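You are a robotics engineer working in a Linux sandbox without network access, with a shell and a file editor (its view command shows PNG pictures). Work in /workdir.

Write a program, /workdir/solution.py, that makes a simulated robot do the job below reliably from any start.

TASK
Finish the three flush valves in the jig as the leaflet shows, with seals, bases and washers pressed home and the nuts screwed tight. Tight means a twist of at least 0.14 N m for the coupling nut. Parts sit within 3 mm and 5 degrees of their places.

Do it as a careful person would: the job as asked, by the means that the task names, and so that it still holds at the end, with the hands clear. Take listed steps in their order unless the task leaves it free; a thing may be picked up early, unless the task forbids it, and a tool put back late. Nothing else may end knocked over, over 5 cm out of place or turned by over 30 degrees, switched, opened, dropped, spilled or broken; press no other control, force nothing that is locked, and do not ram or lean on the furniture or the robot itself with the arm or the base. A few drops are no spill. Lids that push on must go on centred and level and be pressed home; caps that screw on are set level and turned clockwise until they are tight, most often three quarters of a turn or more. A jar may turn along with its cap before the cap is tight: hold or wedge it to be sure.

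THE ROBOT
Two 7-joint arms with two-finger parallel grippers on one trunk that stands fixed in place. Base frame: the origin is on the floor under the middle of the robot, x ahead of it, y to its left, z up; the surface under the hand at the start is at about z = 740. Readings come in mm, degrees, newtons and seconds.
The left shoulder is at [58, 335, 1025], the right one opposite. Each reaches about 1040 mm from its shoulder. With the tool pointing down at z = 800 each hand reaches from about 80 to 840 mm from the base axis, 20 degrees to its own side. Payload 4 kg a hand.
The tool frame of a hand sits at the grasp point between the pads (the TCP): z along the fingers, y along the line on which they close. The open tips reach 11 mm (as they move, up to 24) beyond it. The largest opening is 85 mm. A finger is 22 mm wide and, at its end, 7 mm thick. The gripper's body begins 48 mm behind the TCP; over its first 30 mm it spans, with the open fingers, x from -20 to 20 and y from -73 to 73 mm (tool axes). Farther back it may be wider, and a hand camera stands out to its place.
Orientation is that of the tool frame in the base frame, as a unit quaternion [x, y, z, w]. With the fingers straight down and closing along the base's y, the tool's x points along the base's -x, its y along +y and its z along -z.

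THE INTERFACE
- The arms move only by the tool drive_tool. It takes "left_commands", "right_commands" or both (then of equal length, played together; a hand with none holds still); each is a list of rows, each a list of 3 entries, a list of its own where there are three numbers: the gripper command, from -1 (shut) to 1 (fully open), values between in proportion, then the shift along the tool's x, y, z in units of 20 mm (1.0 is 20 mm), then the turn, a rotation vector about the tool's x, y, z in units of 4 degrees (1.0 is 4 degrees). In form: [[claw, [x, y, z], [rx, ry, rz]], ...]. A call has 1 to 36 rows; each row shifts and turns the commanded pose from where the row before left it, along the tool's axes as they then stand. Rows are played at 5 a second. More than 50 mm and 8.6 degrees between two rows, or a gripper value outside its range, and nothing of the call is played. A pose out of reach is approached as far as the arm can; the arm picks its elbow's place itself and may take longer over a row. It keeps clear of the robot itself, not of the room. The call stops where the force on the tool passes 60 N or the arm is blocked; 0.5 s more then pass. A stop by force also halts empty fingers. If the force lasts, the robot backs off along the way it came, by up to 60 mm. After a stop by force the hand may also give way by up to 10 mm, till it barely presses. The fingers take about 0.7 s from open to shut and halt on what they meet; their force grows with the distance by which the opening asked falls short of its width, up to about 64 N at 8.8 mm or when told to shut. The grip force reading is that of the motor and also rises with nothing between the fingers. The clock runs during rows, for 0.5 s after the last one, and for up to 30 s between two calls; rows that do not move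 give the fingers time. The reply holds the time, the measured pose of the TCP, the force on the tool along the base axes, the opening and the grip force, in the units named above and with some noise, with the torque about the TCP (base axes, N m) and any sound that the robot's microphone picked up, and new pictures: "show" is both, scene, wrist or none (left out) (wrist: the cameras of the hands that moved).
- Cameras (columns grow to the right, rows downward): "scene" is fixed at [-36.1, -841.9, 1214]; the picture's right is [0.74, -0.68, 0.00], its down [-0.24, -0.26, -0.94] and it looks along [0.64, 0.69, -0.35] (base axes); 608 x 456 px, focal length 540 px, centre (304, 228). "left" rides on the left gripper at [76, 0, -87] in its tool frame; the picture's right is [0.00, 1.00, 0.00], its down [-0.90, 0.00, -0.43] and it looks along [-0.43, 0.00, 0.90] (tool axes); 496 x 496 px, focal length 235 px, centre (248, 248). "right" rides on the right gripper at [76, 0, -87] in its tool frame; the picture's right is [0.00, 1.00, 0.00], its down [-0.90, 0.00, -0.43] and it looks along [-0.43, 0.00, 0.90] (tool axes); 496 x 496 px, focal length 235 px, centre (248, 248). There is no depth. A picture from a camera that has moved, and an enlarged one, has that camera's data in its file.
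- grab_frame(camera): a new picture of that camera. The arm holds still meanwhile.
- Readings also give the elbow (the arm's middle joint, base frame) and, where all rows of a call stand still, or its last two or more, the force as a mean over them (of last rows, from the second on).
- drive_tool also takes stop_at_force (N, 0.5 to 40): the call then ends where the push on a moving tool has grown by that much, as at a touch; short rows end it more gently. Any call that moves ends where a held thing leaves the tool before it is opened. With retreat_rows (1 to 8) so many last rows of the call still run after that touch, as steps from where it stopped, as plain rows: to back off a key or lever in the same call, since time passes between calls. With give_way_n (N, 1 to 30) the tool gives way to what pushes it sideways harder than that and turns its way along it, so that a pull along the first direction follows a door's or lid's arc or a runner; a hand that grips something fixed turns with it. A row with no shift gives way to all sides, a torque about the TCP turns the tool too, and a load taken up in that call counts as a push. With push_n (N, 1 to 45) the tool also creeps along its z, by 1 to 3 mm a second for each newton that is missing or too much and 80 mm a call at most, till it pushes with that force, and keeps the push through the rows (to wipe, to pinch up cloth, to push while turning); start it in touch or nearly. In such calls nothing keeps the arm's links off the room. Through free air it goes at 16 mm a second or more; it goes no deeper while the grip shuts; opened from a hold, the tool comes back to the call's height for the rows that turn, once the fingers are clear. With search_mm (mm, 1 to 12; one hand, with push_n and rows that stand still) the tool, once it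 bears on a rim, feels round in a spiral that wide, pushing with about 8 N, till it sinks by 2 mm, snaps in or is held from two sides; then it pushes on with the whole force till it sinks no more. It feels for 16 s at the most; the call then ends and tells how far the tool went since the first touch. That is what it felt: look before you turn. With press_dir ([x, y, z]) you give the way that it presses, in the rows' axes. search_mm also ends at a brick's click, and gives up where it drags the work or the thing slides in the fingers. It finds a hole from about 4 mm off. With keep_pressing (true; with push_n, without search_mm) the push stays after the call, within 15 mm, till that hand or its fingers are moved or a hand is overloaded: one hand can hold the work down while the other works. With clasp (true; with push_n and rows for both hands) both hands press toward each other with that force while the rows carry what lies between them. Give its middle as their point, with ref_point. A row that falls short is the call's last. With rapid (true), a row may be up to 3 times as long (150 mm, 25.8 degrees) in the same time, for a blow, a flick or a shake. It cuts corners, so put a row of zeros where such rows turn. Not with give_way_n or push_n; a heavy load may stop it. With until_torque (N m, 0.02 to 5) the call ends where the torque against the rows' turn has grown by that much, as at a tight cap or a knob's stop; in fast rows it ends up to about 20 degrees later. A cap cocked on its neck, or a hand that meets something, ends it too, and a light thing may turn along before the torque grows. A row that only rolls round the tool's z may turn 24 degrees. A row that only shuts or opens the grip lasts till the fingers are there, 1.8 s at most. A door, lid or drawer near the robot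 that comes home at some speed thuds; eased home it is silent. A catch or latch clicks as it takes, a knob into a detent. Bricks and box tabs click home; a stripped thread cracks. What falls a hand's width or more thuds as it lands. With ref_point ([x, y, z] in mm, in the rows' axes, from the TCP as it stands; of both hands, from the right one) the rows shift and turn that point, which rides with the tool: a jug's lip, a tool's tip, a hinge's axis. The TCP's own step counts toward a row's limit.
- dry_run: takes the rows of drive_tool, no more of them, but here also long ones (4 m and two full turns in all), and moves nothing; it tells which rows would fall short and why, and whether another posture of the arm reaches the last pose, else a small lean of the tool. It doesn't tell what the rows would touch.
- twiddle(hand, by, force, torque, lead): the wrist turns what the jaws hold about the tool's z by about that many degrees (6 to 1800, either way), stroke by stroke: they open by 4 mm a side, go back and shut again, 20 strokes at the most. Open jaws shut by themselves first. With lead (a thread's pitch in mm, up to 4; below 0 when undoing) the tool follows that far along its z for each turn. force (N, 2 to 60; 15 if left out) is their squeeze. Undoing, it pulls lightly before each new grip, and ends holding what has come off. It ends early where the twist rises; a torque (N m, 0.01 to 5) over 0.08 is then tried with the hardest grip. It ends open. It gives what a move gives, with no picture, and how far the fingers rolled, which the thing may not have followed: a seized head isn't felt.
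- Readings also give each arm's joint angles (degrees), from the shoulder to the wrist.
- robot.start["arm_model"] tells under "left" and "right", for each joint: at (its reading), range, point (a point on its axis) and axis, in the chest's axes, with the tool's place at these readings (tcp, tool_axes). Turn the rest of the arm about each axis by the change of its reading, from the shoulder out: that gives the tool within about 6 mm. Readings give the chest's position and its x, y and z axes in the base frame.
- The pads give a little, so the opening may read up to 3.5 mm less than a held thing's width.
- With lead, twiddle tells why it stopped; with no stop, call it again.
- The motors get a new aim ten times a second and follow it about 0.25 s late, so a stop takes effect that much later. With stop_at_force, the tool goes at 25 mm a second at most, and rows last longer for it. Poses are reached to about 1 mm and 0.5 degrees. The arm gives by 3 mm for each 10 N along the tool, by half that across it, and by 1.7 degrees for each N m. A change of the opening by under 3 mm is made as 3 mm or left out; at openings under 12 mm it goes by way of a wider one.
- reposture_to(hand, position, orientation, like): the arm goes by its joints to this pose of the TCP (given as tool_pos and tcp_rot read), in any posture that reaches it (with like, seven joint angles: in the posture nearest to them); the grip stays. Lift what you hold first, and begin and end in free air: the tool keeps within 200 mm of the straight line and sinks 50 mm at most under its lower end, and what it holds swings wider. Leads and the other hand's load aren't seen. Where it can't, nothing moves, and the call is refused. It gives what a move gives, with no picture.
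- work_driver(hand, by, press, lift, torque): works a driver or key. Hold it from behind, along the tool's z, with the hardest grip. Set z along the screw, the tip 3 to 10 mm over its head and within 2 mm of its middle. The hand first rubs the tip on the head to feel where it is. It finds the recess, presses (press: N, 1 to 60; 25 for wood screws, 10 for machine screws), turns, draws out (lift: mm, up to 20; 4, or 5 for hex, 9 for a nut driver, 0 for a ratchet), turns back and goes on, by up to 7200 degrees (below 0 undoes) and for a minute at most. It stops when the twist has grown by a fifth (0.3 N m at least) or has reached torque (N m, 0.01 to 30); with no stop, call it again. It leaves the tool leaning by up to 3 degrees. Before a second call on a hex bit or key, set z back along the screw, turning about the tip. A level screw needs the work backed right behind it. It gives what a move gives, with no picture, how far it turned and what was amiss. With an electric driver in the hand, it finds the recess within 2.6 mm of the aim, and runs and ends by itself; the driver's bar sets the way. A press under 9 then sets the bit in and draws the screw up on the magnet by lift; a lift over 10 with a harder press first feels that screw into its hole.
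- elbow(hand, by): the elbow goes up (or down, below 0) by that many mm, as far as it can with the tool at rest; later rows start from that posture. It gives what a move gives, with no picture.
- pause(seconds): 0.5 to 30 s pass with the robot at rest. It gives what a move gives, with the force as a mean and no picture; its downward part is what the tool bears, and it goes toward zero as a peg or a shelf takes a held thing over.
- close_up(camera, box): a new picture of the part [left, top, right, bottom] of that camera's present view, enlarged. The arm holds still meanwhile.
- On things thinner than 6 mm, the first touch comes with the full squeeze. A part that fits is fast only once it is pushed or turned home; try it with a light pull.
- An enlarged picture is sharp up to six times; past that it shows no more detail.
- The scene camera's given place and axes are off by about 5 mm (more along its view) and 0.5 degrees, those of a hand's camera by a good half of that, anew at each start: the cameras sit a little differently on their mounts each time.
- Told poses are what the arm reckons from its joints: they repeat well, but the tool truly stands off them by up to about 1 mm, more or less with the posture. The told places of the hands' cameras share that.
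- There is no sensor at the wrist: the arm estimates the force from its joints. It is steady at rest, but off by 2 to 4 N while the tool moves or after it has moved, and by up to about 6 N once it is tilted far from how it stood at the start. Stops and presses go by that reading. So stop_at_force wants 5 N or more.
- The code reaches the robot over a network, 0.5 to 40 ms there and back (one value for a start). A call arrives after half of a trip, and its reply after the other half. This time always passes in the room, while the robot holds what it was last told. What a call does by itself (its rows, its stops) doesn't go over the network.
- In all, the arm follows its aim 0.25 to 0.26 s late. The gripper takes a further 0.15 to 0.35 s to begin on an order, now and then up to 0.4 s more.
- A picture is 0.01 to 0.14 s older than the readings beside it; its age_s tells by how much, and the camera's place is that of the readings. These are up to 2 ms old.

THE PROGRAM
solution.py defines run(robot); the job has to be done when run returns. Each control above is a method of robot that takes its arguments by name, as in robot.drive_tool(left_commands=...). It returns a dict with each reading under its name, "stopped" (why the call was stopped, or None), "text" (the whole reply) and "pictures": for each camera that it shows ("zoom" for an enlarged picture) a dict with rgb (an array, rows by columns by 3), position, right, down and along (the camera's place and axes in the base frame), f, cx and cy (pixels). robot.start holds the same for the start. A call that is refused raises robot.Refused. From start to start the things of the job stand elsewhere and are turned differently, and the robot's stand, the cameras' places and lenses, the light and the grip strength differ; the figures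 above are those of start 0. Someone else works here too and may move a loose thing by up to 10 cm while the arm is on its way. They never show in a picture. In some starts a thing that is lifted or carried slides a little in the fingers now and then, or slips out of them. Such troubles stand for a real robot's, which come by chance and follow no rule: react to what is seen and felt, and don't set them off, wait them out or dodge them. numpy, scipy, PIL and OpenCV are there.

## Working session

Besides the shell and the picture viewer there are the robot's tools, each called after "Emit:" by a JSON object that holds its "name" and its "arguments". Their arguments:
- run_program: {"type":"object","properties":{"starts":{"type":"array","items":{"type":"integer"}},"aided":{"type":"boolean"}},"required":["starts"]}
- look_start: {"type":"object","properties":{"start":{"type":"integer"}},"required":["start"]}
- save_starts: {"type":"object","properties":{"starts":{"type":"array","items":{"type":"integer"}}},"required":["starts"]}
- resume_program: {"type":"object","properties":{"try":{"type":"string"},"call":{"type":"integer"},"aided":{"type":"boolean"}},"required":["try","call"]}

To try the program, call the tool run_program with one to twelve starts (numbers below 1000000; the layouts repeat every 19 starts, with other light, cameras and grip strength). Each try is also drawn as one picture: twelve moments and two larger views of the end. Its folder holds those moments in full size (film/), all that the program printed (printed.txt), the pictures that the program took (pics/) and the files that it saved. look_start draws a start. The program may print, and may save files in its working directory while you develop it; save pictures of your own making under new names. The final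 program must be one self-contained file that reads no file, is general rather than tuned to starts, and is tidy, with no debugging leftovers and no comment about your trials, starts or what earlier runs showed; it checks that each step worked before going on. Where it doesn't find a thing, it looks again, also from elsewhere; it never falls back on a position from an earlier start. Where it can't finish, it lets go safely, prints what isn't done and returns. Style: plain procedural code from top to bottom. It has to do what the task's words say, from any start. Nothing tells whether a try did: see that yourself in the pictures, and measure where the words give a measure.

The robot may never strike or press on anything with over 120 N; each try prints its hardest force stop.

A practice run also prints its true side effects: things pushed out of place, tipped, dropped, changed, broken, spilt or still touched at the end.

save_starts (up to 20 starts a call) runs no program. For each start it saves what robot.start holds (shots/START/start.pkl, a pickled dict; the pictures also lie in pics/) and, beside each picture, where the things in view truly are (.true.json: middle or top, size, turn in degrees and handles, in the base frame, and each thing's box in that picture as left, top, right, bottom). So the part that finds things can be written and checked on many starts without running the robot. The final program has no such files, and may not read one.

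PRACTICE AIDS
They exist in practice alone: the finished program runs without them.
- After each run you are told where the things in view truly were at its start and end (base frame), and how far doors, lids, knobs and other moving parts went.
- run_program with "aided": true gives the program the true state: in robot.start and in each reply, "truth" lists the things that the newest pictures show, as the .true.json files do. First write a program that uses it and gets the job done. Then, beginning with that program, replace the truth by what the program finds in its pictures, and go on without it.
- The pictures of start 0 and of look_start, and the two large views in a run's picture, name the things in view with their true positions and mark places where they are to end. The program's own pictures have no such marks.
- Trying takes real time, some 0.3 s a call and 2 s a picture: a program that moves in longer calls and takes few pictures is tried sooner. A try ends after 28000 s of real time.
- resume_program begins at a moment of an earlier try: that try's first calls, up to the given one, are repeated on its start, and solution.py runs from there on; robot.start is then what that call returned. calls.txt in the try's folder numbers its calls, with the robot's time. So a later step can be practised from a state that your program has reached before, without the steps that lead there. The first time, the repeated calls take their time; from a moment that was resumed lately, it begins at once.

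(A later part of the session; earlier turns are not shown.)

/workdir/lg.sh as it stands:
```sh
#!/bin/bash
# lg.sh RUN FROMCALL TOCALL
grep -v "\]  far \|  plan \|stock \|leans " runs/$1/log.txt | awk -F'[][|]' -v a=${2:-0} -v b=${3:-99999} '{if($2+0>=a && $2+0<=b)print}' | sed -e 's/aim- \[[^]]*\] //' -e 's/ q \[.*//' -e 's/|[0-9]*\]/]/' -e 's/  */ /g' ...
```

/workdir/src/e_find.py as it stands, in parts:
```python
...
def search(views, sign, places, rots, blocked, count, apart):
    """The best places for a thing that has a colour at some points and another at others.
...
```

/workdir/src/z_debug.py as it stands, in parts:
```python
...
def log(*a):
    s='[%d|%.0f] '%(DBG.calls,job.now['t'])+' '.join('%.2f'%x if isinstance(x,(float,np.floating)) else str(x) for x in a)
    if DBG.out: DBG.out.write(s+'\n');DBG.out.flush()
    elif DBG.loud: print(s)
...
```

Emit:
{"name": "run_program", "arguments": {"starts": [9,28,47,20,21,22,24,26], "aided": true}}

```text
start 9: the program ran to its end; ended at 1427 s after 796 calls; force stops 0; side effects: none; picture: runs/042_start9/film.png
truly, at the start (base frame, mm): unsealed flush valve middle [449.0, 585.0, 776.0], turned -91.0 degrees; unsealed flush valve middle [461.0, 474.0, 776.0], turned -88.0 degrees; unsealed flush valve middle [473.0, 363.0, 776.0], turned -85.0 degrees; orange seal middle [287.0, -132.0, 761.0], turned -88.0 degrees; valve base middle [656.0, 59.0, 782.0], turned -107.0 degrees; rubber washer middle [377.0, -128.0, 759.0], turned -88.0 degrees; coupling nut middle [379.0, 10.0, 750.0], turned -27.0 degrees; orange seal middle [291.0, -240.0, 761.0], turned -88.0 degrees; valve base middle [661.0, -149.0, 782.0], turned 125.0 degrees; rubber washer middle [381.0, -236.0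, 759.0], turned -88.0 degrees; coupling nut middle [544.0, -94.0, 750.0], turned -63.0 degrees; orange seal middle [295.0, -347.0, 761.0], turned -88.0 degrees; valve base middle [523.0, -331.0, 782.0], turned -22.0 degrees; rubber washer middle [384.0, -344.0, 759.0], turned -88.0 degrees; coupling nut middle [747.0, -252.0, 750.0], turned 6.0 degrees; seal board middle [336.0, -238.0, 752.0], turned -88.0 degrees
truly, at the end (base frame, mm): unsealed flush valve middle [500.0, 235.0, 909.0], turned -178.0 degrees; unsealed flush valve middle [500.0, 130.0, 909.0], turned 179.0 degrees; unsealed flush valve middle [500.0, 24.0, 910.0], turned 176.0 degrees; valve base middle [500.0, 235.0, 1003.0], turned -121.0 degrees; coupling nut middle [379.0, 10.0, 750.0], turned -27.0 degrees; orange seal middle [501.0, 21.0, 987.0], turned 31.0 degrees; valve base middle [502.0, 130.0, 1003.0], turned 129.0 degrees; rubber washer middle [501.0, 19.0, 1038.0], turned 4.0 degrees; coupling nut middle [544.0, -94.0, 750.0], turned -63.0 degrees; valve base middle [501.0, 20.0, 1003.0], turned -30.0 degrees; rubber washer middle [501.0, 130.0, 999.0], turned -175.0 degrees; coupling nut middle [747.0, -252.0, 750.0], turned 6.0 degrees; unsealed valve stem middle [500.0, 235.0, 896.0], slid to -0.3 (shut 0.0, open -32.0); unsealed valve stem middle [499.0, 130.0, 897.0], slid to -0.2 (shut 0.0, open -32.0); leaflet middle [719.0, 505.0, 873.0], turned -81.0 degrees; seal board middle [343.0, -236.0, 752.0], turned -90.0 degrees
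truly, parts that move: unsealed valve stem slides from 0 (shut) to -32 (open) mm: -0 at the start, -32 to -0 on the way, -0.2 at the end
Trouble: the seal is no longer in the right hand
Trouble: the washer cannot be made out in the right hand
Trouble: the washer cannot be made out in the right hand
Trouble: the washer is not on the right valve
Trouble: no washer can be found within reach
Trouble: no washer can be found within reach
Trouble: no washer can be found within reach
Trouble: no washer can be found within reach
Trouble: no washer can be found within reach
Trouble: no washer can be found within reach
Not done: pressing the washer onto the right valve; screwing the nut onto the right valve; setting the right valve straight; screwing the nut onto the middle valve; setting the middle valve straight; screwing the nut onto the left valve; setting the left valve straight.
steps done 17 real 1502 s

start 28: the program ran to its end; ended at 1655 s after 886 calls; force stops 0; side effects: none; picture: runs/042_start28/film.png
truly, at the start (base frame, mm): unsealed flush valve middle [449.0, 585.0, 776.0], turned -91.0 degrees; unsealed flush valve middle [461.0, 474.0, 776.0], turned -88.0 degrees; unsealed flush valve middle [473.0, 363.0, 776.0], turned -85.0 degrees; orange seal middle [287.0, -132.0, 761.0], turned -88.0 degrees; valve base middle [656.0, 59.0, 782.0], turned -107.0 degrees; rubber washer middle [377.0, -128.0, 759.0], turned -88.0 degrees; coupling nut middle [379.0, 10.0, 750.0], turned -27.0 degrees; orange seal middle [291.0, -240.0, 761.0], turned -88.0 degrees; valve base middle [661.0, -149.0, 782.0], turned 125.0 degrees; rubber washer middle [381.0, -236.0, 759.0], turned -88.0 degrees; coupling nut middle [544.0, -94.0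, 750.0], turned -63.0 degrees; orange seal middle [295.0, -347.0, 761.0], turned -88.0 degrees; valve base middle [523.0, -331.0, 782.0], turned -22.0 degrees; rubber washer middle [385.0, -344.0, 759.0], turned -88.0 degrees; coupling nut middle [747.0, -252.0, 750.0], turned 6.0 degrees; unsealed valve stem middle [461.0, 362.0, 775.0], slid to -0.0 (shut 0.0, open -32.0)
truly, at the end (base frame, mm): unsealed flush valve middle [499.0, 235.0, 910.0], turned 177.0 degrees; unsealed flush valve middle [500.0, 130.0, 909.0], turned 179.0 degrees; unsealed flush valve middle [499.0, 25.0, 910.0], turned 179.0 degrees; valve base middle [499.0, 235.0, 1003.0], turned -140.0 degrees; coupling nut middle [500.0, 26.0, 1043.0], turned -9.0 degrees; valve base middle [499.0, 131.0, 1003.0], turned 122.0 degrees; rubber washer middle [500.0, 25.0, 999.0], turned 170.0 degrees; coupling nut middle [499.0, 131.0, 1042.0], turned -54.0 degrees; valve base middle [500.0, 25.0, 1003.0], turned -32.0 degrees; unsealed valve stem middle [499.0, 235.0, 896.0], slid to -0.5 (shut 0.0, open -32.0); unsealed valve stem middle [500.0, 130.0, 897.0], slid to -0.3 (shut 0.0, open -32.0); leaflet middle [719.0, 505.0, 873.0], turned -81.0 degrees; seal board middle [335.0, -238.0, 752.0], turned -88.0 degrees
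truly, parts that move: unsealed valve stem slides from 0 (shut) to -32 (open) mm: -0 at the start, -32 to 0.1 on the way, -0.3 at the end
Trouble: the seal is no longer in the right hand
Trouble: the washer cannot be made out in the right hand
Trouble: the washer does not go onto the right valve
All three valves are finished.
steps done 23 real 2095 s

start 47: the program ran to its end; ended at 1593 s after 878 calls; force stops 0; side effects: none; picture: runs/042_start47/film.png
truly, at the start (base frame, mm): unsealed flush valve middle [449.0, 585.0, 776.0], turned -91.0 degrees; unsealed flush valve middle [461.0, 474.0, 776.0], turned -88.0 degrees; unsealed flush valve middle [473.0, 363.0, 776.0], turned -85.0 degrees; orange seal middle [287.0, -132.0, 761.0], turned -88.0 degrees; valve base middle [656.0, 59.0, 782.0], turned -107.0 degrees; rubber washer middle [377.0, -128.0, 759.0], turned -88.0 degrees; coupling nut middle [379.0, 10.0, 750.0], turned -27.0 degrees; orange seal middle [291.0, -240.0, 761.0], turned -88.0 degrees; valve base middle [661.0, -149.0, 782.0], turned 125.0 degrees; rubber washer middle [381.0, -236.0, 759.0], turned -88.0 degrees; coupling nut middle [544.0, -94.0, 750.0], turned -63.0 degrees; orange seal middle [295.0, -347.0, 761.0], turned -88.0 degrees; valve base middle [523.0, -331.0, 782.0], turned -22.0 degrees; rubber washer middle [384.0, -344.0, 759.0], turned -88.0 degrees; coupling nut middle [747.0, -252.0, 750.0], turned 6.0 degrees; seal board middle [336.0, -238.0, 752.0], turned -88.0 degrees
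truly, at the end (base frame, mm): unsealed flush valve middle [500.0, 235.0, 909.0], turned -179.0 degrees; unsealed flush valve middle [500.0, 130.0, 909.0], turned -178.0 degrees; unsealed flush valve middle [500.0, 25.0, 909.0], turned 180.0 degrees; valve base middle [500.0, 235.0, 1003.0], turned -119.0 degrees; rubber washer middle [500.0, 235.0, 999.0], turned 16.0 degrees; coupling nut middle [499.0, 25.0, 1042.0], turned -11.0 degrees; valve base middle [500.0, 130.0, 1003.0], turned 124.0 degrees; rubber washer middle [500.0, 25.0, 999.0], turned -78.0 degrees; coupling nut middle [500.0, 130.0, 1042.0], turned -76.0 degrees; valve base middle [500.0, 25.0, 1003.0], turned -35.0 degrees; rubber washer middle [500.0, 130.0, 999.0], turned 179.0 degrees; coupling nut middle [500.0, 235.0, 1042.0], turned 23.0 degrees; unsealed valve stem middle [499.0, 235.0, 896.0], slid to -0.4 (shut 0.0, open -32.0); unsealed valve stem middle [500.0, 130.0, 896.0], slid to -0.4 (shut 0.0, open -32.0); leaflet middle [719.0, 505.0, 873.0], turned -81.0 degrees; seal board middle [336.0, -238.0, 752.0], turned -88.0 degrees
truly, parts that move: unsealed valve stem slides from 0 (shut) to -32 (open) mm: -0 at the start, -32 to -0 on the way, -0.4 at the end
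Trouble: the seal is no longer in the right hand
Trouble: the base is not where it was seen
Trouble: the washer cannot be made out in the right hand
All three valves are finished.
steps done 23 real 2021 s

start 20: the program ran to its end; ended at 1081 s after 513 calls; force stops 0; side effects: none; picture: runs/042_start20/film.png
truly, at the start (base frame, mm): unsealed flush valve middle [449.0, 485.0, 776.0], turned -91.0 degrees; unsealed flush valve middle [461.0, 374.0, 776.0], turned -88.0 degrees; unsealed flush valve middle [473.0, 263.0, 776.0], turned -85.0 degrees; orange seal middle [279.0, -176.0, 761.0], turned -83.0 degrees; valve base middle [634.0, 9.0, 782.0], turned -26.0 degrees; rubber washer middle [369.0, -166.0, 759.0], turned -83.0 degrees; coupling nut middle [289.0, -40.0, 750.0], turned 162.0 degrees; orange seal middle [292.0, -284.0, 761.0], turned -83.0 degrees; valve base middle [682.0, -338.0, 782.0], turned 102.0 degrees; rubber washer middle [381.0, -273.0, 759.0], turned -83.0 degrees; coupling nut middle [579.0, -310.0, 750.0], turned -123.0 degrees; orange seal middle [304.0, -391.0, 761.0], turned -83.0 degrees; valve base middle [694.0, -191.0, 782.0], turned 158.0 degrees; rubber washer middle [394.0, -381.0, 759.0], turned -83.0 degrees; coupling nut middle [498.0, -433.0, 750.0], turned -76.0 degrees; seal board middle [336.0, -278.0, 752.0], turned -83.0 degrees
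truly, at the end (base frame, mm): unsealed flush valve middle [500.0, 135.0, 909.0], turned -178.0 degrees; unsealed flush valve middle [499.0, 30.0, 910.0], turned -180.0 degrees; unsealed flush valve middle [500.0, -75.0, 910.0], turned 180.0 degrees; orange seal middle [500.0, 135.0, 987.0], turned 53.0 degrees; valve base middle [634.0, 9.0, 782.0], turned -26.0 degrees; rubber washer middle [367.0, -166.0, 759.0], turned -87.0 degrees; coupling nut middle [289.0, -40.0, 750.0], turned 162.0 degrees; orange seal middle [949.0, -1048.0, 742.0], turned 144.0 degrees; valve base middle [682.0, -338.0, 782.0], turned 102.0 degrees; rubber washer middle [381.0, -273.0, 759.0], turned -83.0 degrees; coupling nut middle [579.0, -310.0, 750.0], turned -123.0 degrees; orange seal middle [499.0, 30.0, 987.0], turned 151.0 degrees; valve base middle [694.0, -191.0, 782.0], turned 158.0 degrees; rubber washer middle [393.0, -380.0, 759.0], turned -83.0 degrees; coupling nut middle [498.0, -433.0, 750.0], turned -76.0 degrees; unsealed valve stem middle [499.0, 135.0, 896.0], slid to -0.4 (shut 0.0, open -32.0)
truly, parts that move: unsealed valve stem slides from 0 (shut) to -32 (open) mm: -0 at the start, -32 to -0 on the way, -0.4 at the end
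Trouble: the seal is no longer in the right hand
Trouble: the right hand was stopped on its way
Trouble: no seal can be found within reach
Trouble: no seal can be found within reach
Trouble: no seal can be found within reach
Trouble: no seal can be found within reach
Trouble: no seal can be found within reach
Trouble: no seal can be found within reach
Trouble: no seal can be found within reach
Not done: pressing the seal onto the right valve; pressing the base onto the left valve; pressing the base onto the middle valve; pressing the base onto the right valve; pressing the washer onto the left valve; pressing the washer onto the middle valve; pressing the washer onto the right valve; screwing the nut onto the right valve; setting the right valve straight; screwing the nut onto the middle valve; setting the middle valve straight; screwing the nut onto the left valve; setting the left valve straight.
steps done 11 real 1149 s

start 21: the program ran to its end; ended at 2064 s after 1145 calls; force stops 0; side effects: none; picture: runs/042_start21/film.png
truly, at the start (base frame, mm): unsealed flush valve middle [549.0, 485.0, 776.0], turned -91.0 degrees; unsealed flush valve middle [561.0, 374.0, 776.0], turned -88.0 degrees; unsealed flush valve middle [573.0, 263.0, 776.0], turned -85.0 degrees; orange seal middle [397.0, -168.0, 761.0], turned -92.0 degrees; valve base middle [799.0, -305.0, 782.0], turned 17.0 degrees; rubber washer middle [486.0, -172.0, 759.0], turned -92.0 degrees; coupling nut middle [464.0, -61.0, 750.0], turned -73.0 degrees; orange seal middle [392.0, -276.0, 761.0], turned -92.0 degrees; valve base middle [861.0, -89.0, 782.0], turned -179.0 degrees; rubber washer middle [482.0, -280.0, 759.0], turned -92.0 degrees; coupling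 nut middle [587.0, -240.0, 750.0], turned 35.0 degrees; orange seal middle [388.0, -384.0, 761.0], turned -92.0 degrees; valve base middle [693.0, -483.0, 782.0], turned 68.0 degrees; rubber washer middle [477.0, -388.0, 759.0], turned -92.0 degrees; coupling nut middle [530.0, -527.0, 750.0], turned 65.0 degrees; seal board middle [437.0, -278.0, 752.0], turned -92.0 degrees
truly, at the end (base frame, mm): unsealed flush valve middle [598.0, 135.0, 910.0], turned 180.0 degrees; unsealed flush valve middle [599.0, 30.0, 910.0], turned 178.0 degrees; unsealed flush valve middle [600.0, -75.0, 909.0], turned 180.0 degrees; orange seal middle [600.0, 134.0, 987.0], turned -18.0 degrees; valve base middle [600.0, 29.0, 1003.0], turned -2.0 degrees; rubber washer middle [600.0, 29.0, 999.0], turned -169.0 degrees; coupling nut middle [601.0, -76.0, 1042.0], turned -57.0 degrees; orange seal middle [600.0, -75.0, 987.0], turned -146.0 degrees; valve base middle [600.0, 134.0, 1003.0], turned 176.0 degrees; rubber washer middle [601.0, -76.0, 1000.0], turned 53.0 degrees; coupling nut middle [600.0, 29.0, 1043.0], turned 54.0 degrees; orange seal middle [600.0, 29.0, 987.0], turned 152.0 degrees; valve base middle [600.0, -76.0, 1003.0], turned 67.0 degrees; rubber washer middle [600.0, 134.0, 999.0], turned 179.0 degrees; seal board middle [432.0, -282.0, 752.0], turned -91.0 degrees; unsealed valve stem middle [598.0, 135.0, 897.0], slid to -0.5 (shut 0.0, open -32.0)
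truly, parts that move: unsealed valve stem slides from 0 (shut) to -32 (open) mm: -0 at the start, -32 to 0.5 on the way, -0.5 at the end
Trouble: the seal is no longer in the right hand
Trouble: the base is not where it was seen
Trouble: the washer did not snap home on the left valve
Trouble: the washer is not on the left valve
Trouble: the washer cannot be made out in the right hand
Trouble: the fingers met something on their way to the washer
Trouble: the fingers met something on their way to the washer
Trouble: the fingers met something on their way to the washer
Trouble: the fingers met something on their way to the washer
Trouble: the washer did not snap home on the right valve
Trouble: the washer did not snap home on the right valve
All three valves are finished.
steps done 23 real 2430 s

start 22: the program ran to its end; ended at 1181 s after 639 calls; force stops 0; side effects: none; picture: runs/042_start22/film.png
truly, at the start (base frame, mm): unsealed flush valve middle [449.0, 485.0, 776.0], turned -91.0 degrees; unsealed flush valve middle [461.0, 374.0, 776.0], turned -88.0 degrees; unsealed flush valve middle [473.0, 263.0, 776.0], turned -85.0 degrees; orange seal middle [296.0, -160.0, 761.0], turned -93.0 degrees; valve base middle [620.0, -61.0, 782.0], turned 29.0 degrees; rubber washer middle [386.0, -165.0, 759.0], turned -93.0 degrees; coupling nut middle [324.0, -16.0, 750.0], turned 51.0 degrees; orange seal middle [291.0, -268.0, 761.0], turned -93.0 degrees; valve base middle [620.0, -222.0, 782.0], turned 22.0 degrees; rubber washer middle [381.0, -272.0, 759.0], turned -93.0 degrees; coupling nut middle [509.0, -203.0, 750.0], turned 75.0 degrees; orange seal middle [285.0, -376.0, 761.0], turned -93.0 degrees; valve base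 middle [662.0, -362.0, 782.0], turned -34.0 degrees; rubber washer middle [375.0, -380.0, 759.0], turned -93.0 degrees; coupling nut middle [535.0, -400.0, 750.0], turned 104.0 degrees; unsealed valve stem middle [461.0, 262.0, 775.0], slid to -0.0 (shut 0.0, open -32.0)
truly, at the end (base frame, mm): unsealed flush valve middle [500.0, 135.0, 909.0], turned 180.0 degrees; unsealed flush valve middle [500.0, 33.0, 911.0], turned -177.0 degrees; unsealed flush valve middle [501.0, -72.0, 911.0], turned -170.0 degrees; orange seal middle [502.0, 135.0, 987.0], turned 2.0 degrees; valve base middle [502.0, 135.0, 1003.0], turned -76.0 degrees; rubber washer middle [502.0, 135.0, 999.0], turned 14.0 degrees; coupling nut middle [324.0, -16.0, 750.0], turned 51.0 degrees; orange seal middle [503.0, -54.0, 985.0], turned -1.0 degrees; valve base middle [499.0, 42.0, 1004.0], turned 30.0 degrees; rubber washer middle [491.0, -175.0, 757.0], turned -107.0 degrees; coupling nut middle [505.0, -204.0, 750.0], turned 64.0 degrees; orange seal middle [499.0, 41.0, 987.0], turned 135.0 degrees; valve base middle [916.0, -425.0, 775.0], turned -4.0 degrees; rubber washer middle [372.0, -384.0, 759.0], turned -90.0 degrees; coupling nut middle [535.0, -400.0, 750.0], turned 104.0 degrees; unsealed valve stem middle [499.0, 135.0, 897.0], slid to -0.2 (shut 0.0, open -32.0)
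truly, parts that move: unsealed valve stem slides from 0 (shut) to -32 (open) mm: -0 at the start, -32 to -0 on the way, -0.2 at the end
Trouble: the seal is no longer in the right hand
Trouble: the seal is no longer in the right hand
Trouble: the seal did not snap home on the right valve
Trouble: the seal did not snap home on the right valve
Trouble: the washer cannot be made out in the right hand
Trouble: the top of the middle valve cannot be made out
Trouble: the top of the middle valve cannot be made out
Trouble: the top of the middle valve cannot be made out
Trouble: the top of the middle valve cannot be made out
Trouble: the top of the middle valve cannot be made out
Trouble: the top of the middle valve cannot be made out
Trouble: the top of the middle valve cannot be made out
Not done: pressing the washer onto the middle valve; pressing the washer onto the right valve; screwing the nut onto the right valve; setting the right valve straight; screwing the nut onto the middle valve; setting the middle valve straight; screwing the nut onto the left valve; setting the left valve straight.
steps done 16 real 1341 s

start 24: the program ran to its end; ended at 1122 s after 528 calls; force stops 0; side effects: none; picture: runs/042_start24/film.png
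truly, at the start (base frame, mm): unsealed flush valve middle [449.0, 485.0, 776.0], turned -91.0 degrees; unsealed flush valve middle [461.0, 374.0, 776.0], turned -88.0 degrees; unsealed flush valve middle [473.0, 263.0, 776.0], turned -85.0 degrees; orange seal middle [348.0, -258.0, 761.0], turned -102.0 degrees; valve base middle [700.0, -365.0, 782.0], turned -56.0 degrees; rubber washer middle [436.0, -278.0, 759.0], turned -102.0 degrees; coupling nut middle [378.0, -98.0, 750.0], turned -163.0 degrees; orange seal middle [324.0, -364.0, 761.0], turned -102.0 degrees; valve base middle [687.0, -12.0, 782.0], turned -60.0 degrees; rubber washer middle [412.0, -383.0, 759.0], turned -102.0 degrees; coupling nut middle [700.0, -220.0, 750.0], turned -22.0 degrees; orange seal middle [301.0, -469.0, 761.0], turned -102.0 degrees; valve base middle [624.0, -548.0, 782.0], turned -39.0 degrees; rubber washer middle [389.0, -489.0, 759.0], turned -102.0 degrees; coupling nut middle [591.0, -310.0, 750.0], turned 20.0 degrees; seal board middle [368.0, -374.0, 752.0], turned -102.0 degrees
truly, at the end (base frame, mm): unsealed flush valve middle [500.0, 135.0, 909.0], turned 180.0 degrees; unsealed flush valve middle [500.0, 30.0, 909.0], turned -180.0 degrees; unsealed flush valve middle [500.0, -75.0, 909.0], turned 179.0 degrees; orange seal middle [500.0, 135.0, 987.0], turned 162.0 degrees; valve base middle [700.0, -365.0, 782.0], turned -56.0 degrees; rubber washer middle [436.0, -278.0, 759.0], turned -103.0 degrees; coupling nut middle [377.0, -98.0, 750.0], turned -164.0 degrees; orange seal middle [411.0, -47.0, 742.0], turned 67.0 degrees; valve base middle [687.0, -12.0, 782.0], turned -60.0 degrees; rubber washer middle [413.0, -383.0, 759.0], turned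 -103.0 degrees; coupling nut middle [700.0, -220.0, 750.0], turned -22.0 degrees; orange seal middle [500.0, 30.0, 987.0], turned 152.0 degrees; valve base middle [624.0, -548.0, 782.0], turned -39.0 degrees; rubber washer middle [389.0, -488.0, 759.0], turned -103.0 degrees; coupling nut middle [591.0, -310.0, 750.0], turned 20.0 degrees; seal board middle [369.0, -373.0, 752.0], turned -103.0 degrees
truly, parts that move: unsealed valve stem slides from 0 (shut) to -32 (open) mm: -0 at the start, -32 to -0 on the way, -0.3 at the end
Trouble: the seal is no longer in the right hand
Trouble: the right hand was stopped short
Trouble: the seal is no longer in the right hand
Trouble: the seal is no longer in the right hand
Trouble: the seal is no longer in the right hand
Trouble: the seal is no longer in the right hand
Trouble: the seal is no longer in the right hand
Trouble: the seal is no longer in the right hand
Trouble: the seal is no longer in the right hand
Not done: pressing the seal onto the right valve; pressing the base onto the left valve; pressing the base onto the middle valve; pressing the base onto the right valve; pressing the washer onto the left valve; pressing the washer onto the middle valve; pressing the washer onto the right valve; screwing the nut onto the right valve; setting the right valve straight; screwing the nut onto the middle valve; setting the middle valve straight; screwing the nut onto the left valve; setting the left valve straight.
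steps done 11 real 1141 s

start 26: the program ran to its end; ended at 2167 s after 1095 calls; force stops 0; side effects: none; picture: runs/042_start26/film.png
truly, at the start (base frame, mm): unsealed flush valve middle [499.0, 435.0, 776.0], turned -91.0 degrees; unsealed flush valve middle [511.0, 324.0, 776.0], turned -88.0 degrees; unsealed flush valve middle [523.0, 213.0, 776.0], turned -85.0 degrees; orange seal middle [358.0, -233.0, 761.0], turned -90.0 degrees; valve base middle [711.0, -163.0, 782.0], turned -8.0 degrees; rubber washer middle [448.0, -233.0, 759.0], turned -90.0 degrees; coupling nut middle [534.0, -399.0, 750.0], turned 87.0 degrees; orange seal middle [358.0, -341.0, 761.0], turned -90.0 degrees; valve base middle [759.0, -292.0, 782.0], turned 55.0 degrees; rubber washer middle [448.0, -341.0, 759.0], turned -90.0 degrees; coupling nut middle [396.0, -108.0, 750.0], turned 18.0 degrees; orange seal middle [357.0, -449.0, 761.0], turned -90.0 degrees; valve base middle [689.0, -436.0, 782.0], turned 165.0 degrees; rubber washer middle [447.0, -449.0, 759.0], turned -90.0 degrees; coupling nut middle [544.0, -522.0, 750.0], turned -58.0 degrees; unsealed valve stem middle [511.0, 212.0, 775.0], slid to -0.0 (shut 0.0, open -32.0)
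truly, at the end (base frame, mm): unsealed flush valve middle [549.0, 85.0, 910.0], turned -179.0 degrees; unsealed flush valve middle [550.0, -20.0, 909.0], turned 180.0 degrees; unsealed flush valve middle [550.0, -125.0, 909.0], turned 179.0 degrees; orange seal middle [549.0, 85.0, 987.0], turned 173.0 degrees; valve base middle [550.0, 85.0, 1003.0], turned -21.0 degrees; rubber washer middle [549.0, 85.0, 999.0], turned 176.0 degrees; coupling nut middle [550.0, -20.0, 1042.0], turned 103.0 degrees; orange seal middle [549.0, -125.0, 987.0], turned 161.0 degrees; valve base middle [550.0, -20.0, 1003.0], turned 51.0 degrees; rubber washer middle [550.0, -20.0, 999.0], turned -55.0 degrees; coupling nut middle [549.0, -124.0, 1042.0], turned 88.0 degrees; orange seal middle [550.0, -20.0, 987.0], turned -156.0 degrees; valve base middle [549.0, -124.0, 1003.0], turned 166.0 degrees; rubber washer middle [549.0, -124.0, 999.0], turned 10.0 degrees; coupling nut middle [550.0, 85.0, 1043.0], turned -52.0 degrees; seal board middle [416.0, -384.0, 752.0], turned -89.0 degrees
truly, parts that move: unsealed valve stem slides from 0 (shut) to -32 (open) mm: -0 at the start, -32 to 0.1 on the way, -0.5 at the end
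Trouble: the seal is no longer in the right hand
Trouble: the seal is no longer in the right hand
Trouble: the seal is no longer in the right hand
Trouble: the seal is no longer in the right hand
Trouble: the seal is no longer in the right hand
Trouble: the seal is no longer in the right hand
Trouble: the seal is no longer in the right hand
Trouble: the seal is no longer in the right hand
Trouble: the washer cannot be made out in the right hand
Trouble: the washer cannot be made out in the right hand
All three valves are finished.
steps done 23 real 2410 s
```

```bash
cd /workdir && show(){ n=$(grep "$2" runs/042_start$1/log.txt | sed -n "${5:-1}p" | sed 's/^\[\([0-9]*\).*/\1/'); ./lg.sh 042_start$1 $((n-$3)) $((n+$4)) 150 | grep -v "recovered\|travel"; }; echo -- 24; show 24 "TROUBLE the seal" 12 14 2; echo -- 26; show 26 "TROUBLE the seal" 8 14 2; echo -- 21; show 21 "TROUBLE the washer did" 32 18 1
```

```text
-- 24
[291] fit seal [401.5 -57.1 740.9] moved [-5. -3.7 0.9] axis [-0. -0.] share 0.45 o41 TRUTH err [-6.5 -4.1 -9.3] tilt 159 yaw 64.0
[291] fit seal [407.4 -53.6 750.1] moved [0.9 -0.2 0.1] axis [12.2 14.8] share 0.96 o42 TRUTH err [-0.2 -0.1 -0.2] tilt 159 yaw 64.0
[295] grip 48 r [406.7 -54.2 771.4] hd 30 ln 15 F [0.3, 0.0, 0.2] w 47.90 ff 0.00
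[295] TROUBLE the seal is no longer in the right hand 
[296] grip 75 r [406.8 -54.2 771.5] hd 30 ln 15 F [0.4, 0.0, 0.2] w 75.20 ff 0.10
[297] ===== fit_push right valve seal real 695 cpu 86
-- 26
[235] fit seal [385.2 -261.3 740.6] moved [2.9 -2.5 0.6] axis [0. -0.] share 0.41 o35 TRUTH err [2.2 -1.4 -13.6] tilt 12 yaw -96.0
[235] fit seal [382.8 -259.2 753.1] moved [0.5 -0.4 3.1] axis [9.7 -8.1] share 0.98 o36 TRUTH err [0.1 0.6 -1.2] tilt 12 yaw -96.0
[239] grip 48 r [383.5 -258.5 775.] hd 170 ln 10 F [-0.3, 1.0, 4.3] w 48.00 ff 0.70
[239] TROUBLE the seal is no longer in the right hand 
[240] grip 75 r [383.4 -258.5 775.3] hd 170 ln 10 F [-0.3, -0.7, 0.0] w 75.20 ff 0.10
[241] ===== fit_push right valve seal real 569 cpu 65
-- 21
[384] fit washer [544.8 108.3 1062.8] moved [1.2 -0.3 -6.4] axis [-0.5 0.2] share 0.96 o61 TRUTH err [-0.3 -0.7 -0.2] tilt 0 yaw -155.0
[384] hold [-8.3 0.8 20.8] lean 24.7 roll -0.4
[385] fit base [599.5 134.7 961.3] moved [0.5 0.4 -0.7] axis [1.2 0.5] share 0.88 o62 TRUTH err [-0.6 -0.9 -0.2] tilt 1 yaw -174.0
[385] fit base [599.5 134.7 961.3] moved [-0.9 -0.2 0.] axis [1.2 0.5] share 0.88 o63 TRUTH err [-0.6 -0.9 -0.2] tilt 1 yaw -174.0
[385] fit base [599.5 134.7 961.3] moved [-0.9 -0.2 0.] axis [1.2 0.5] share 0.88 o64 TRUTH err [-0.6 -0.9 -0.2] tilt 1 yaw -174.0
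[389] >> drive_tool stopped in row 11 (right hand): touch F [-2.2, 0.9, 1.4] 
[390] >> drive_tool stopped in row 4 (right hand): touch F [-1.7, 0.4, 0.9] 
[390] lower 31.0 r [599.6 136.4 1052.7] hd 25 ln 24 F [-1.7, 0.4, 0.9] w 56.00 ff 0.80
[390] press False r [599.6 136.4 1052.7] hd 25 ln 24 F [-1.7, 0.4, 0.9] w 56.00 ff 0.80
[391] grip 78 r [599.9 136. 1051.8] hd 25 ln 24 F [-1.2, -0.6, -1.2] w 78.00 ff 0.10
[394] fit washer [598.3 140. 999.2] moved [-2.7 4.9 2.9] axis [0. 0.3] share 0.34 o65 TRUTH err [-1.7 -1. -36.8] tilt 27 yaw -154.0
[394] fit washer [597.3 132.3 1011.1] moved [-3.8 -3. -7.2] axis [-12.1 -4.1] share 0.45 o66 TRUTH err [-3.4 -8.9 -25.] tilt 27 yaw -154.0
[394] top None
[396] grip 50 r [602.3 135.6 1046.9] hd 25 ln 24 F [-2.5, 1.2, 2.0] w 55.60 ff 27.80
[398] >> drive_tool stopped in row 1 (right hand): the held thing left the tool F [-2.1, 0.2, -2.1] 
[399] >> drive_tool stopped in row 5 (right hand): touch F [-1.4, 0.4, 0.0] 
[404] >> drive_tool stopped in row 6 (right hand): the arm was blocked F [-1.8, -0.8, 2.8] 39
[410] press False r [603.7 139.3 1020.] hd 25 ln 27 F [-1.1, -0.8, -1.8] w 53.20 ff 16.60
[412] grip 78 r [603.5 139.4 1027.1] hd 25 ln 27 F [-1.0, -1.3, -1.5] w 78.00 ff 0.00
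[414] >> pause heard: thud F 
[415] fit washer [604.6 131.9 993.8] moved [3.6 -3.3 -2.5] axis [0.5 0.5] share 0.29 o67 TRUTH err [44.6 -100.1 253.8] tilt 0 yaw -140.0
[415] fit washer [604.8 137.9 1026.6] moved [3.7 2.6 8.3] axis [-0.2 1.3] share 0.74 o68 TRUTH err [44.8 -94. 286.6] tilt 0 yaw -140.0
[415] top 30.35
[415] TROUBLE the washer did not snap home on the left valve 
[415] ===== fit_push left valve washer real 870 cpu 94
[418] fit washer [604.6 131.9 993.9] moved [3.6 -3.3 -2.4] axis [0.5 0.5] share 0.30 o69 TRUTH err [44.6 -100.1 253.9] tilt 0 yaw -140.0
[418] fit washer [604.8 137.9 1026.6] moved [3.7 2.6 8.3] axis [-0.1 1.3] share 0.74 o70 TRUTH err [44.8 -94. 286.6] tilt 0 yaw -140.0
[418] top 30.38
[420] grip 50 r [600.9 134.5 1074.7] hd 25 ln 27 F [-2.2, 0.0, 0.1] w 50.00 ff 0.10
[428] >> drive_tool stopped in row 6 (right hand): the arm was blocked F [-2.9, -1.2, 2.0] 39
```

```bash
cd /workdir && cat > wl.py <<'E'
import re,glob,sys
for f in sorted(glob.glob('runs/%s_*/log.txt'%sys.argv[1])):
    out=[]
    for b in open(f).read().split('===== '):
        if b.startswith('fit_push') and 'washer' in b.split('\n')[0] and 'fit base' in b:
            h=re.search(r'hold \[(.*?)\] lean (\S+) roll (\S+)',b);t=b[b.rindex('fit base'):]
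            t=t[:t.index('grip')] if 'grip' in t else t
            st=''.join(('L' if 'left the tool' in l else 't')+re.search(r'row (\d+)',l).group(1) for l in t.split('\n') if 'stopped in' in l)
            lo=re.search(r'lower (\S+) .* w (\S+)',t);w0=re.findall(r'travel r .* w (\S+)',b[:h.start()])
            out.append('w%.0f z%.0f %s %s'%(float(w0[-1]),float(h.group(1).split()[2]),st,'%s/%.0f'%(lo.group(1),float(lo.group(2))) if lo else 'FAIL'))
    print(f.split('/')[1][9:],' | '.join(out))
E
python3 wl.py 038; echo; python3 wl.py 042;  show(){ n=$(grep "$2" runs/042_start$1/log.txt | sed -n "${5:-1}p" | sed 's/^\[\([0-9]*\).*/\1/'); ./lg.sh 042_start$1 $((n-$3)) $((n+$4)) 135 | grep -v "recovered\|travel\|fit base"; };  show 9 "TROUBLE the washer is not" 34 0 1
```

```text
13 w57 z15 t5t17 3.0/63 | w58 z14 t20 3.6/63 | w57 z13 t20 4.3/63
16 w57 z14 t5t18 3.0/63 | w57 z14 t4t18 2.8/63 | w58 z15 t20 2.4/63
17 w64 z12 t20 4.2/64 | w57 z14 t5t18 3.7/63 | w57 z15 t10t14 2.7/63
18 w64 z12 t20 3.9/64 | w57 z18 t20 1.0/63 | w57 z14 t20 2.8/63
19 w57 z14 t20 3.8/63 | w57 z15 t5t18 2.3/63 | w57 z16 t20 2.0/63
23 w57 z14 t5t17 3.1/64 | w58 z14 t6t17 5.2/64 | w55 z14 t8t14 4.1/63
25 w57 z14 t20 3.7/63 | w57 z15 t5t18 2.3/63 | w57 z14 t5t18 3.2/63
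27 w57 z15 t20 2.8/63 | w58 z15 t5t17 2.8/63 | w58 z14 t20 3.6/63
28 w57 z14  2.2/63 | w55 z14 t5t17 2.9/63 | w64 z13 t19 3.6/64
40 w57 z14 t20 3.0/63 | w57 z14 t19 9.6/57 | w57 z14 t4t18 3.3/63
41 w57 z14 t6t17 1.5/63 | w58 z14 t7t16 2.8/62 | w64 z10 t19 5.3/64
42 w58 z15 t20 2.1/63 | w57 z14 t20 3.0/63 | w56 z14 t5t18 3.2/63

20 
21 w58 z21 t11t4 31.0/56 | w64 z13 t20 4.5/64 | w57 z18  -0.7/63 | w64 z15 t6t16 8.5/64
22 w64 z13 t20 3.5/64 | w64 z13  FAIL | w64 z13  FAIL | w64 z12  FAIL | w57 z17  FAIL | w57 z16  FAIL | w57 z16  FAIL | w57 z14  FAIL
24 
26 w57 z15 t5t17 2.3/63 | w57 z17 t5t17 0.1/63 | w57 z15 t5t17 2.8/63
28 w64 z13 t20 3.5/64 | w64 z12 t20 4.3/64 | w56 z13 t6t4 FAIL | w63 z11 t19 5.7/63
47 w64 z13 t20 3.1/64 | w57 z16 t20 1.3/64 | w64 z14 t19 7.5/64
9 w64 z14 t20 3.8/64 | w64 z13 t20 3.6/64 | w61 z19 L2t7t4 36.8/56
[529] fit washer [441.6 21.3 1068.5] moved [2.9 1.2 0.2] axis [-0.8 -0.3] share 0.66 o85 TRUTH err [-0.4 1.3 0.5] tilt 0 yaw -4.0
[529] fit washer [442.9 22.1 1072.] moved [4.3 2. 3.6] axis [-3.4 -0.4] share 0.81 o86 TRUTH err [0.8 2. 4.] tilt 0 yaw -4.0
[529] hold [-3.1 -1.6 19.] lean 12.9 roll -0.1
[534] >> drive_tool stopped in row 2 (right hand): the held thing left the tool F [-0.5, -0.5, 1.0] 
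[535] >> drive_tool stopped in row 7 (right hand): touch F [-0.2, -0.8, 1.6] 
[536] >> drive_tool stopped in row 4 (right hand): touch F [-0.3, -0.3, 1.7] 
[536] lower 36.8 r [498.3 24.3 1054.6] hd 5 ln 13 F [-0.3, -0.3, 1.7] w 55.50 ff 0.60
[536] press False r [498.3 24.3 1054.6] hd 5 ln 13 F [-0.3, -0.3, 1.7] w 55.50 ff 0.60
[537] grip 78 r [497.5 25.1 1054.3] hd 5 ln 13 F [0.1, -0.4, -0.4] w 78.30 ff 0.10
[540] fit washer [503.6 30. 996.6] moved [4.4 3.7 1.] axis [-0.3 -1.1] share 0.24 o90 TRUTH err [2.5 9.9 -38.4] tilt 18 yaw 2.0
[540] fit washer [499. 21.9 1036.1] moved [-0.1 -4.3 18.5] axis [5.9 -1.1] share 0.57 o91 TRUTH err [-1.6 1.9 1.] tilt 18 yaw 2.0
[540] top 40.47
[542] grip 50 r [503.8 27.3 1082.7] hd 5 ln 13 F [0.4, 0.4, 1.0] w 50.90 ff 0.10
[545] >> drive_tool stopped in row 7 (right hand): touch F [0.5, -1.5, 2.5] 
[552] >> drive_tool stopped in row 1 (right hand): the held thing left the tool F [0.3, 0.5, 2.3] 
[552] press False r [504.3 27.1 1066.2] hd 5 ln 14 F [0.3, 0.5, 2.3] w 49.00 ff 0.10
[554] grip 78 r [505.3 26.9 1071.1] hd 5 ln 14 F [0.4, 0.2, 0.2] w 77.90 ff 0.10
[557] fit washer [500.1 29.7 990.7] moved [1. 3.4 -4.9] axis [-0.2 0.3] share 0.42 o92 TRUTH err [-0.9 10.7 -44.3] tilt 19 yaw 4.0
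[557] fit washer [500.5 21.5 1032.2] moved [1.4 -4.7 14.6] axis [3.6 -12.2] share 0.50 o93 TRUTH err [-0.3 1.9 -2.9] tilt 19 yaw 4.0
[557] top None
[557] TROUBLE the washer is not on the right valve 
[557] ===== fit_push right valve washer real 1142 cpu 118
```

```bash
cd /workdir && show(){ n=$(grep "$2" runs/042_start$1/log.txt | sed -n "${5:-1}p" | sed 's/^\[\([0-9]*\).*/\1/'); ./lg.sh 042_start$1 $((n-$3)) $((n+$4)) 135 | grep -v "recovered\|travel\|fit base\|fit valve"; };  show 22 "TROUBLE the seal did" 50 0 1 | tail -22; echo; show 20 "TROUBLE the right hand" 12 0 1; grep -h "fit seal" runs/042_start{9,28,47,21,26}/log.txt | grep -c "tilt 1[5-8][0-9]"; grep -l "tilt 1[5-8][0-9] " runs/042_start*/log.txt
```

```text
[282] fit seal [394.4 -87.3 740.3] moved [0. 0.1 0.3] axis [-0. 0.] share 0.98 o37 TRUTH err [-1.6 -0.2 0.] tilt 180 yaw 4.0
[286] grip 48 r [393.5 -88.9 761.9] hd 40 ln 15 F [-0.9, 0.7, 2.6] w 56.70 ff 55.30
[292] fit seal [440.7 -81. 1012.6] moved [-0.3 -1.3 -0.6] axis [-0.3 -0.1] share 0.87 o38 TRUTH err [-1.3 -0. -0.7] tilt 180 yaw -31.0
[292] hold [-4.2 0.6 20.7] lean 14.9 roll 0.3
[297] >> drive_tool stopped in row 5 (right hand): touch F [-1.6, -0.2, 0.7] 
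[297] lower 0.0 r [497.7 -75.5 1007.2] hd 5 ln 15 F [-1.6, -0.2, 0.7] w 56.70 ff 55.10
[304] press False r [497. -76.6 1007.1] hd 5 ln 15 F [0.6, -0.6, -0.6] w 56.70 ff 55.20
[305] grip 75 r [497.3 -76.5 1007.2] hd 5 ln 15 F [-0.2, 0.1, -1.2] w 75.60 ff 0.10
[308] fit seal [498.3 -76.1 984.7] moved [-0.4 0.4 0.1] axis [-0.6 -1.4] share 1.00 o42 TRUTH err [-1.7 -0.1 -0.5] tilt 179 yaw -31.0
[308] top 0.11
[310] grip 24 r [502.2 -76.1 1031.7] hd 5 ln 15 F [-1.0, -0.2, 0.2] w 24.00 ff 0.10
[312] >> drive_tool stopped in row 6 (right hand): touch F [0.0, -1.1, 0.6] 
[322] >> drive_tool stopped in row 1 (right hand): the held thing left the tool F [-0.2, 0.3, 0.1] 
[322] press False r [502.6 -75.8 1015.] hd 5 ln 15 F [-0.2, 0.3, 0.1] w 24.00 ff 0.10
[324] grip 75 r [502.6 -75.9 1021.4] hd 5 ln 15 F [0.6, -0.5, -0.4] w 74.80 ff 0.00
[327] fit seal [498.6 -75.7 984.9] moved [-0. 0.9 0.3] axis [-0.9 -1.1] share 0.94 o43 TRUTH err [-1.4 0.3 -0.3] tilt 179 yaw -31.0
[327] top 0.31
[327] TROUBLE the seal did not snap home on the right valve 
[327] ===== fit_push right valve seal real 740 cpu 92

[225] fit seal [250.9 -229.3 757.9] moved [-5.4 -2.3 -1.1] axis [0. 0.] share 0.37 o32 TRUTH err [-2.1 -0.3 9.7] tilt 0 yaw -35.0
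[225] fit seal [253.2 -229.3 748.2] moved [-3.2 -2.3 -1.8] axis [0.2 -0.2] share 1.00 o33 TRUTH err [0.2 -0.3 -0.1] tilt 0 yaw -35.0
[229] grip 48 r [255.6 -226.3 770.2] hd -130 ln 25 F [-2.1, -1.6, -0.8] w 57.20 ff 49.30
[231] REFUSED reposture_to it found no way there; nothing moved
[233] >> drive_tool heard: thud, thud | stopped in row 5 (right hand): the held thing left the tool F [-1.1, -0.5, -2.1] 
[233] TROUBLE the right hand was stopped on its way 
0
runs/042_start22/log.txt
runs/042_start24/log.txt
```

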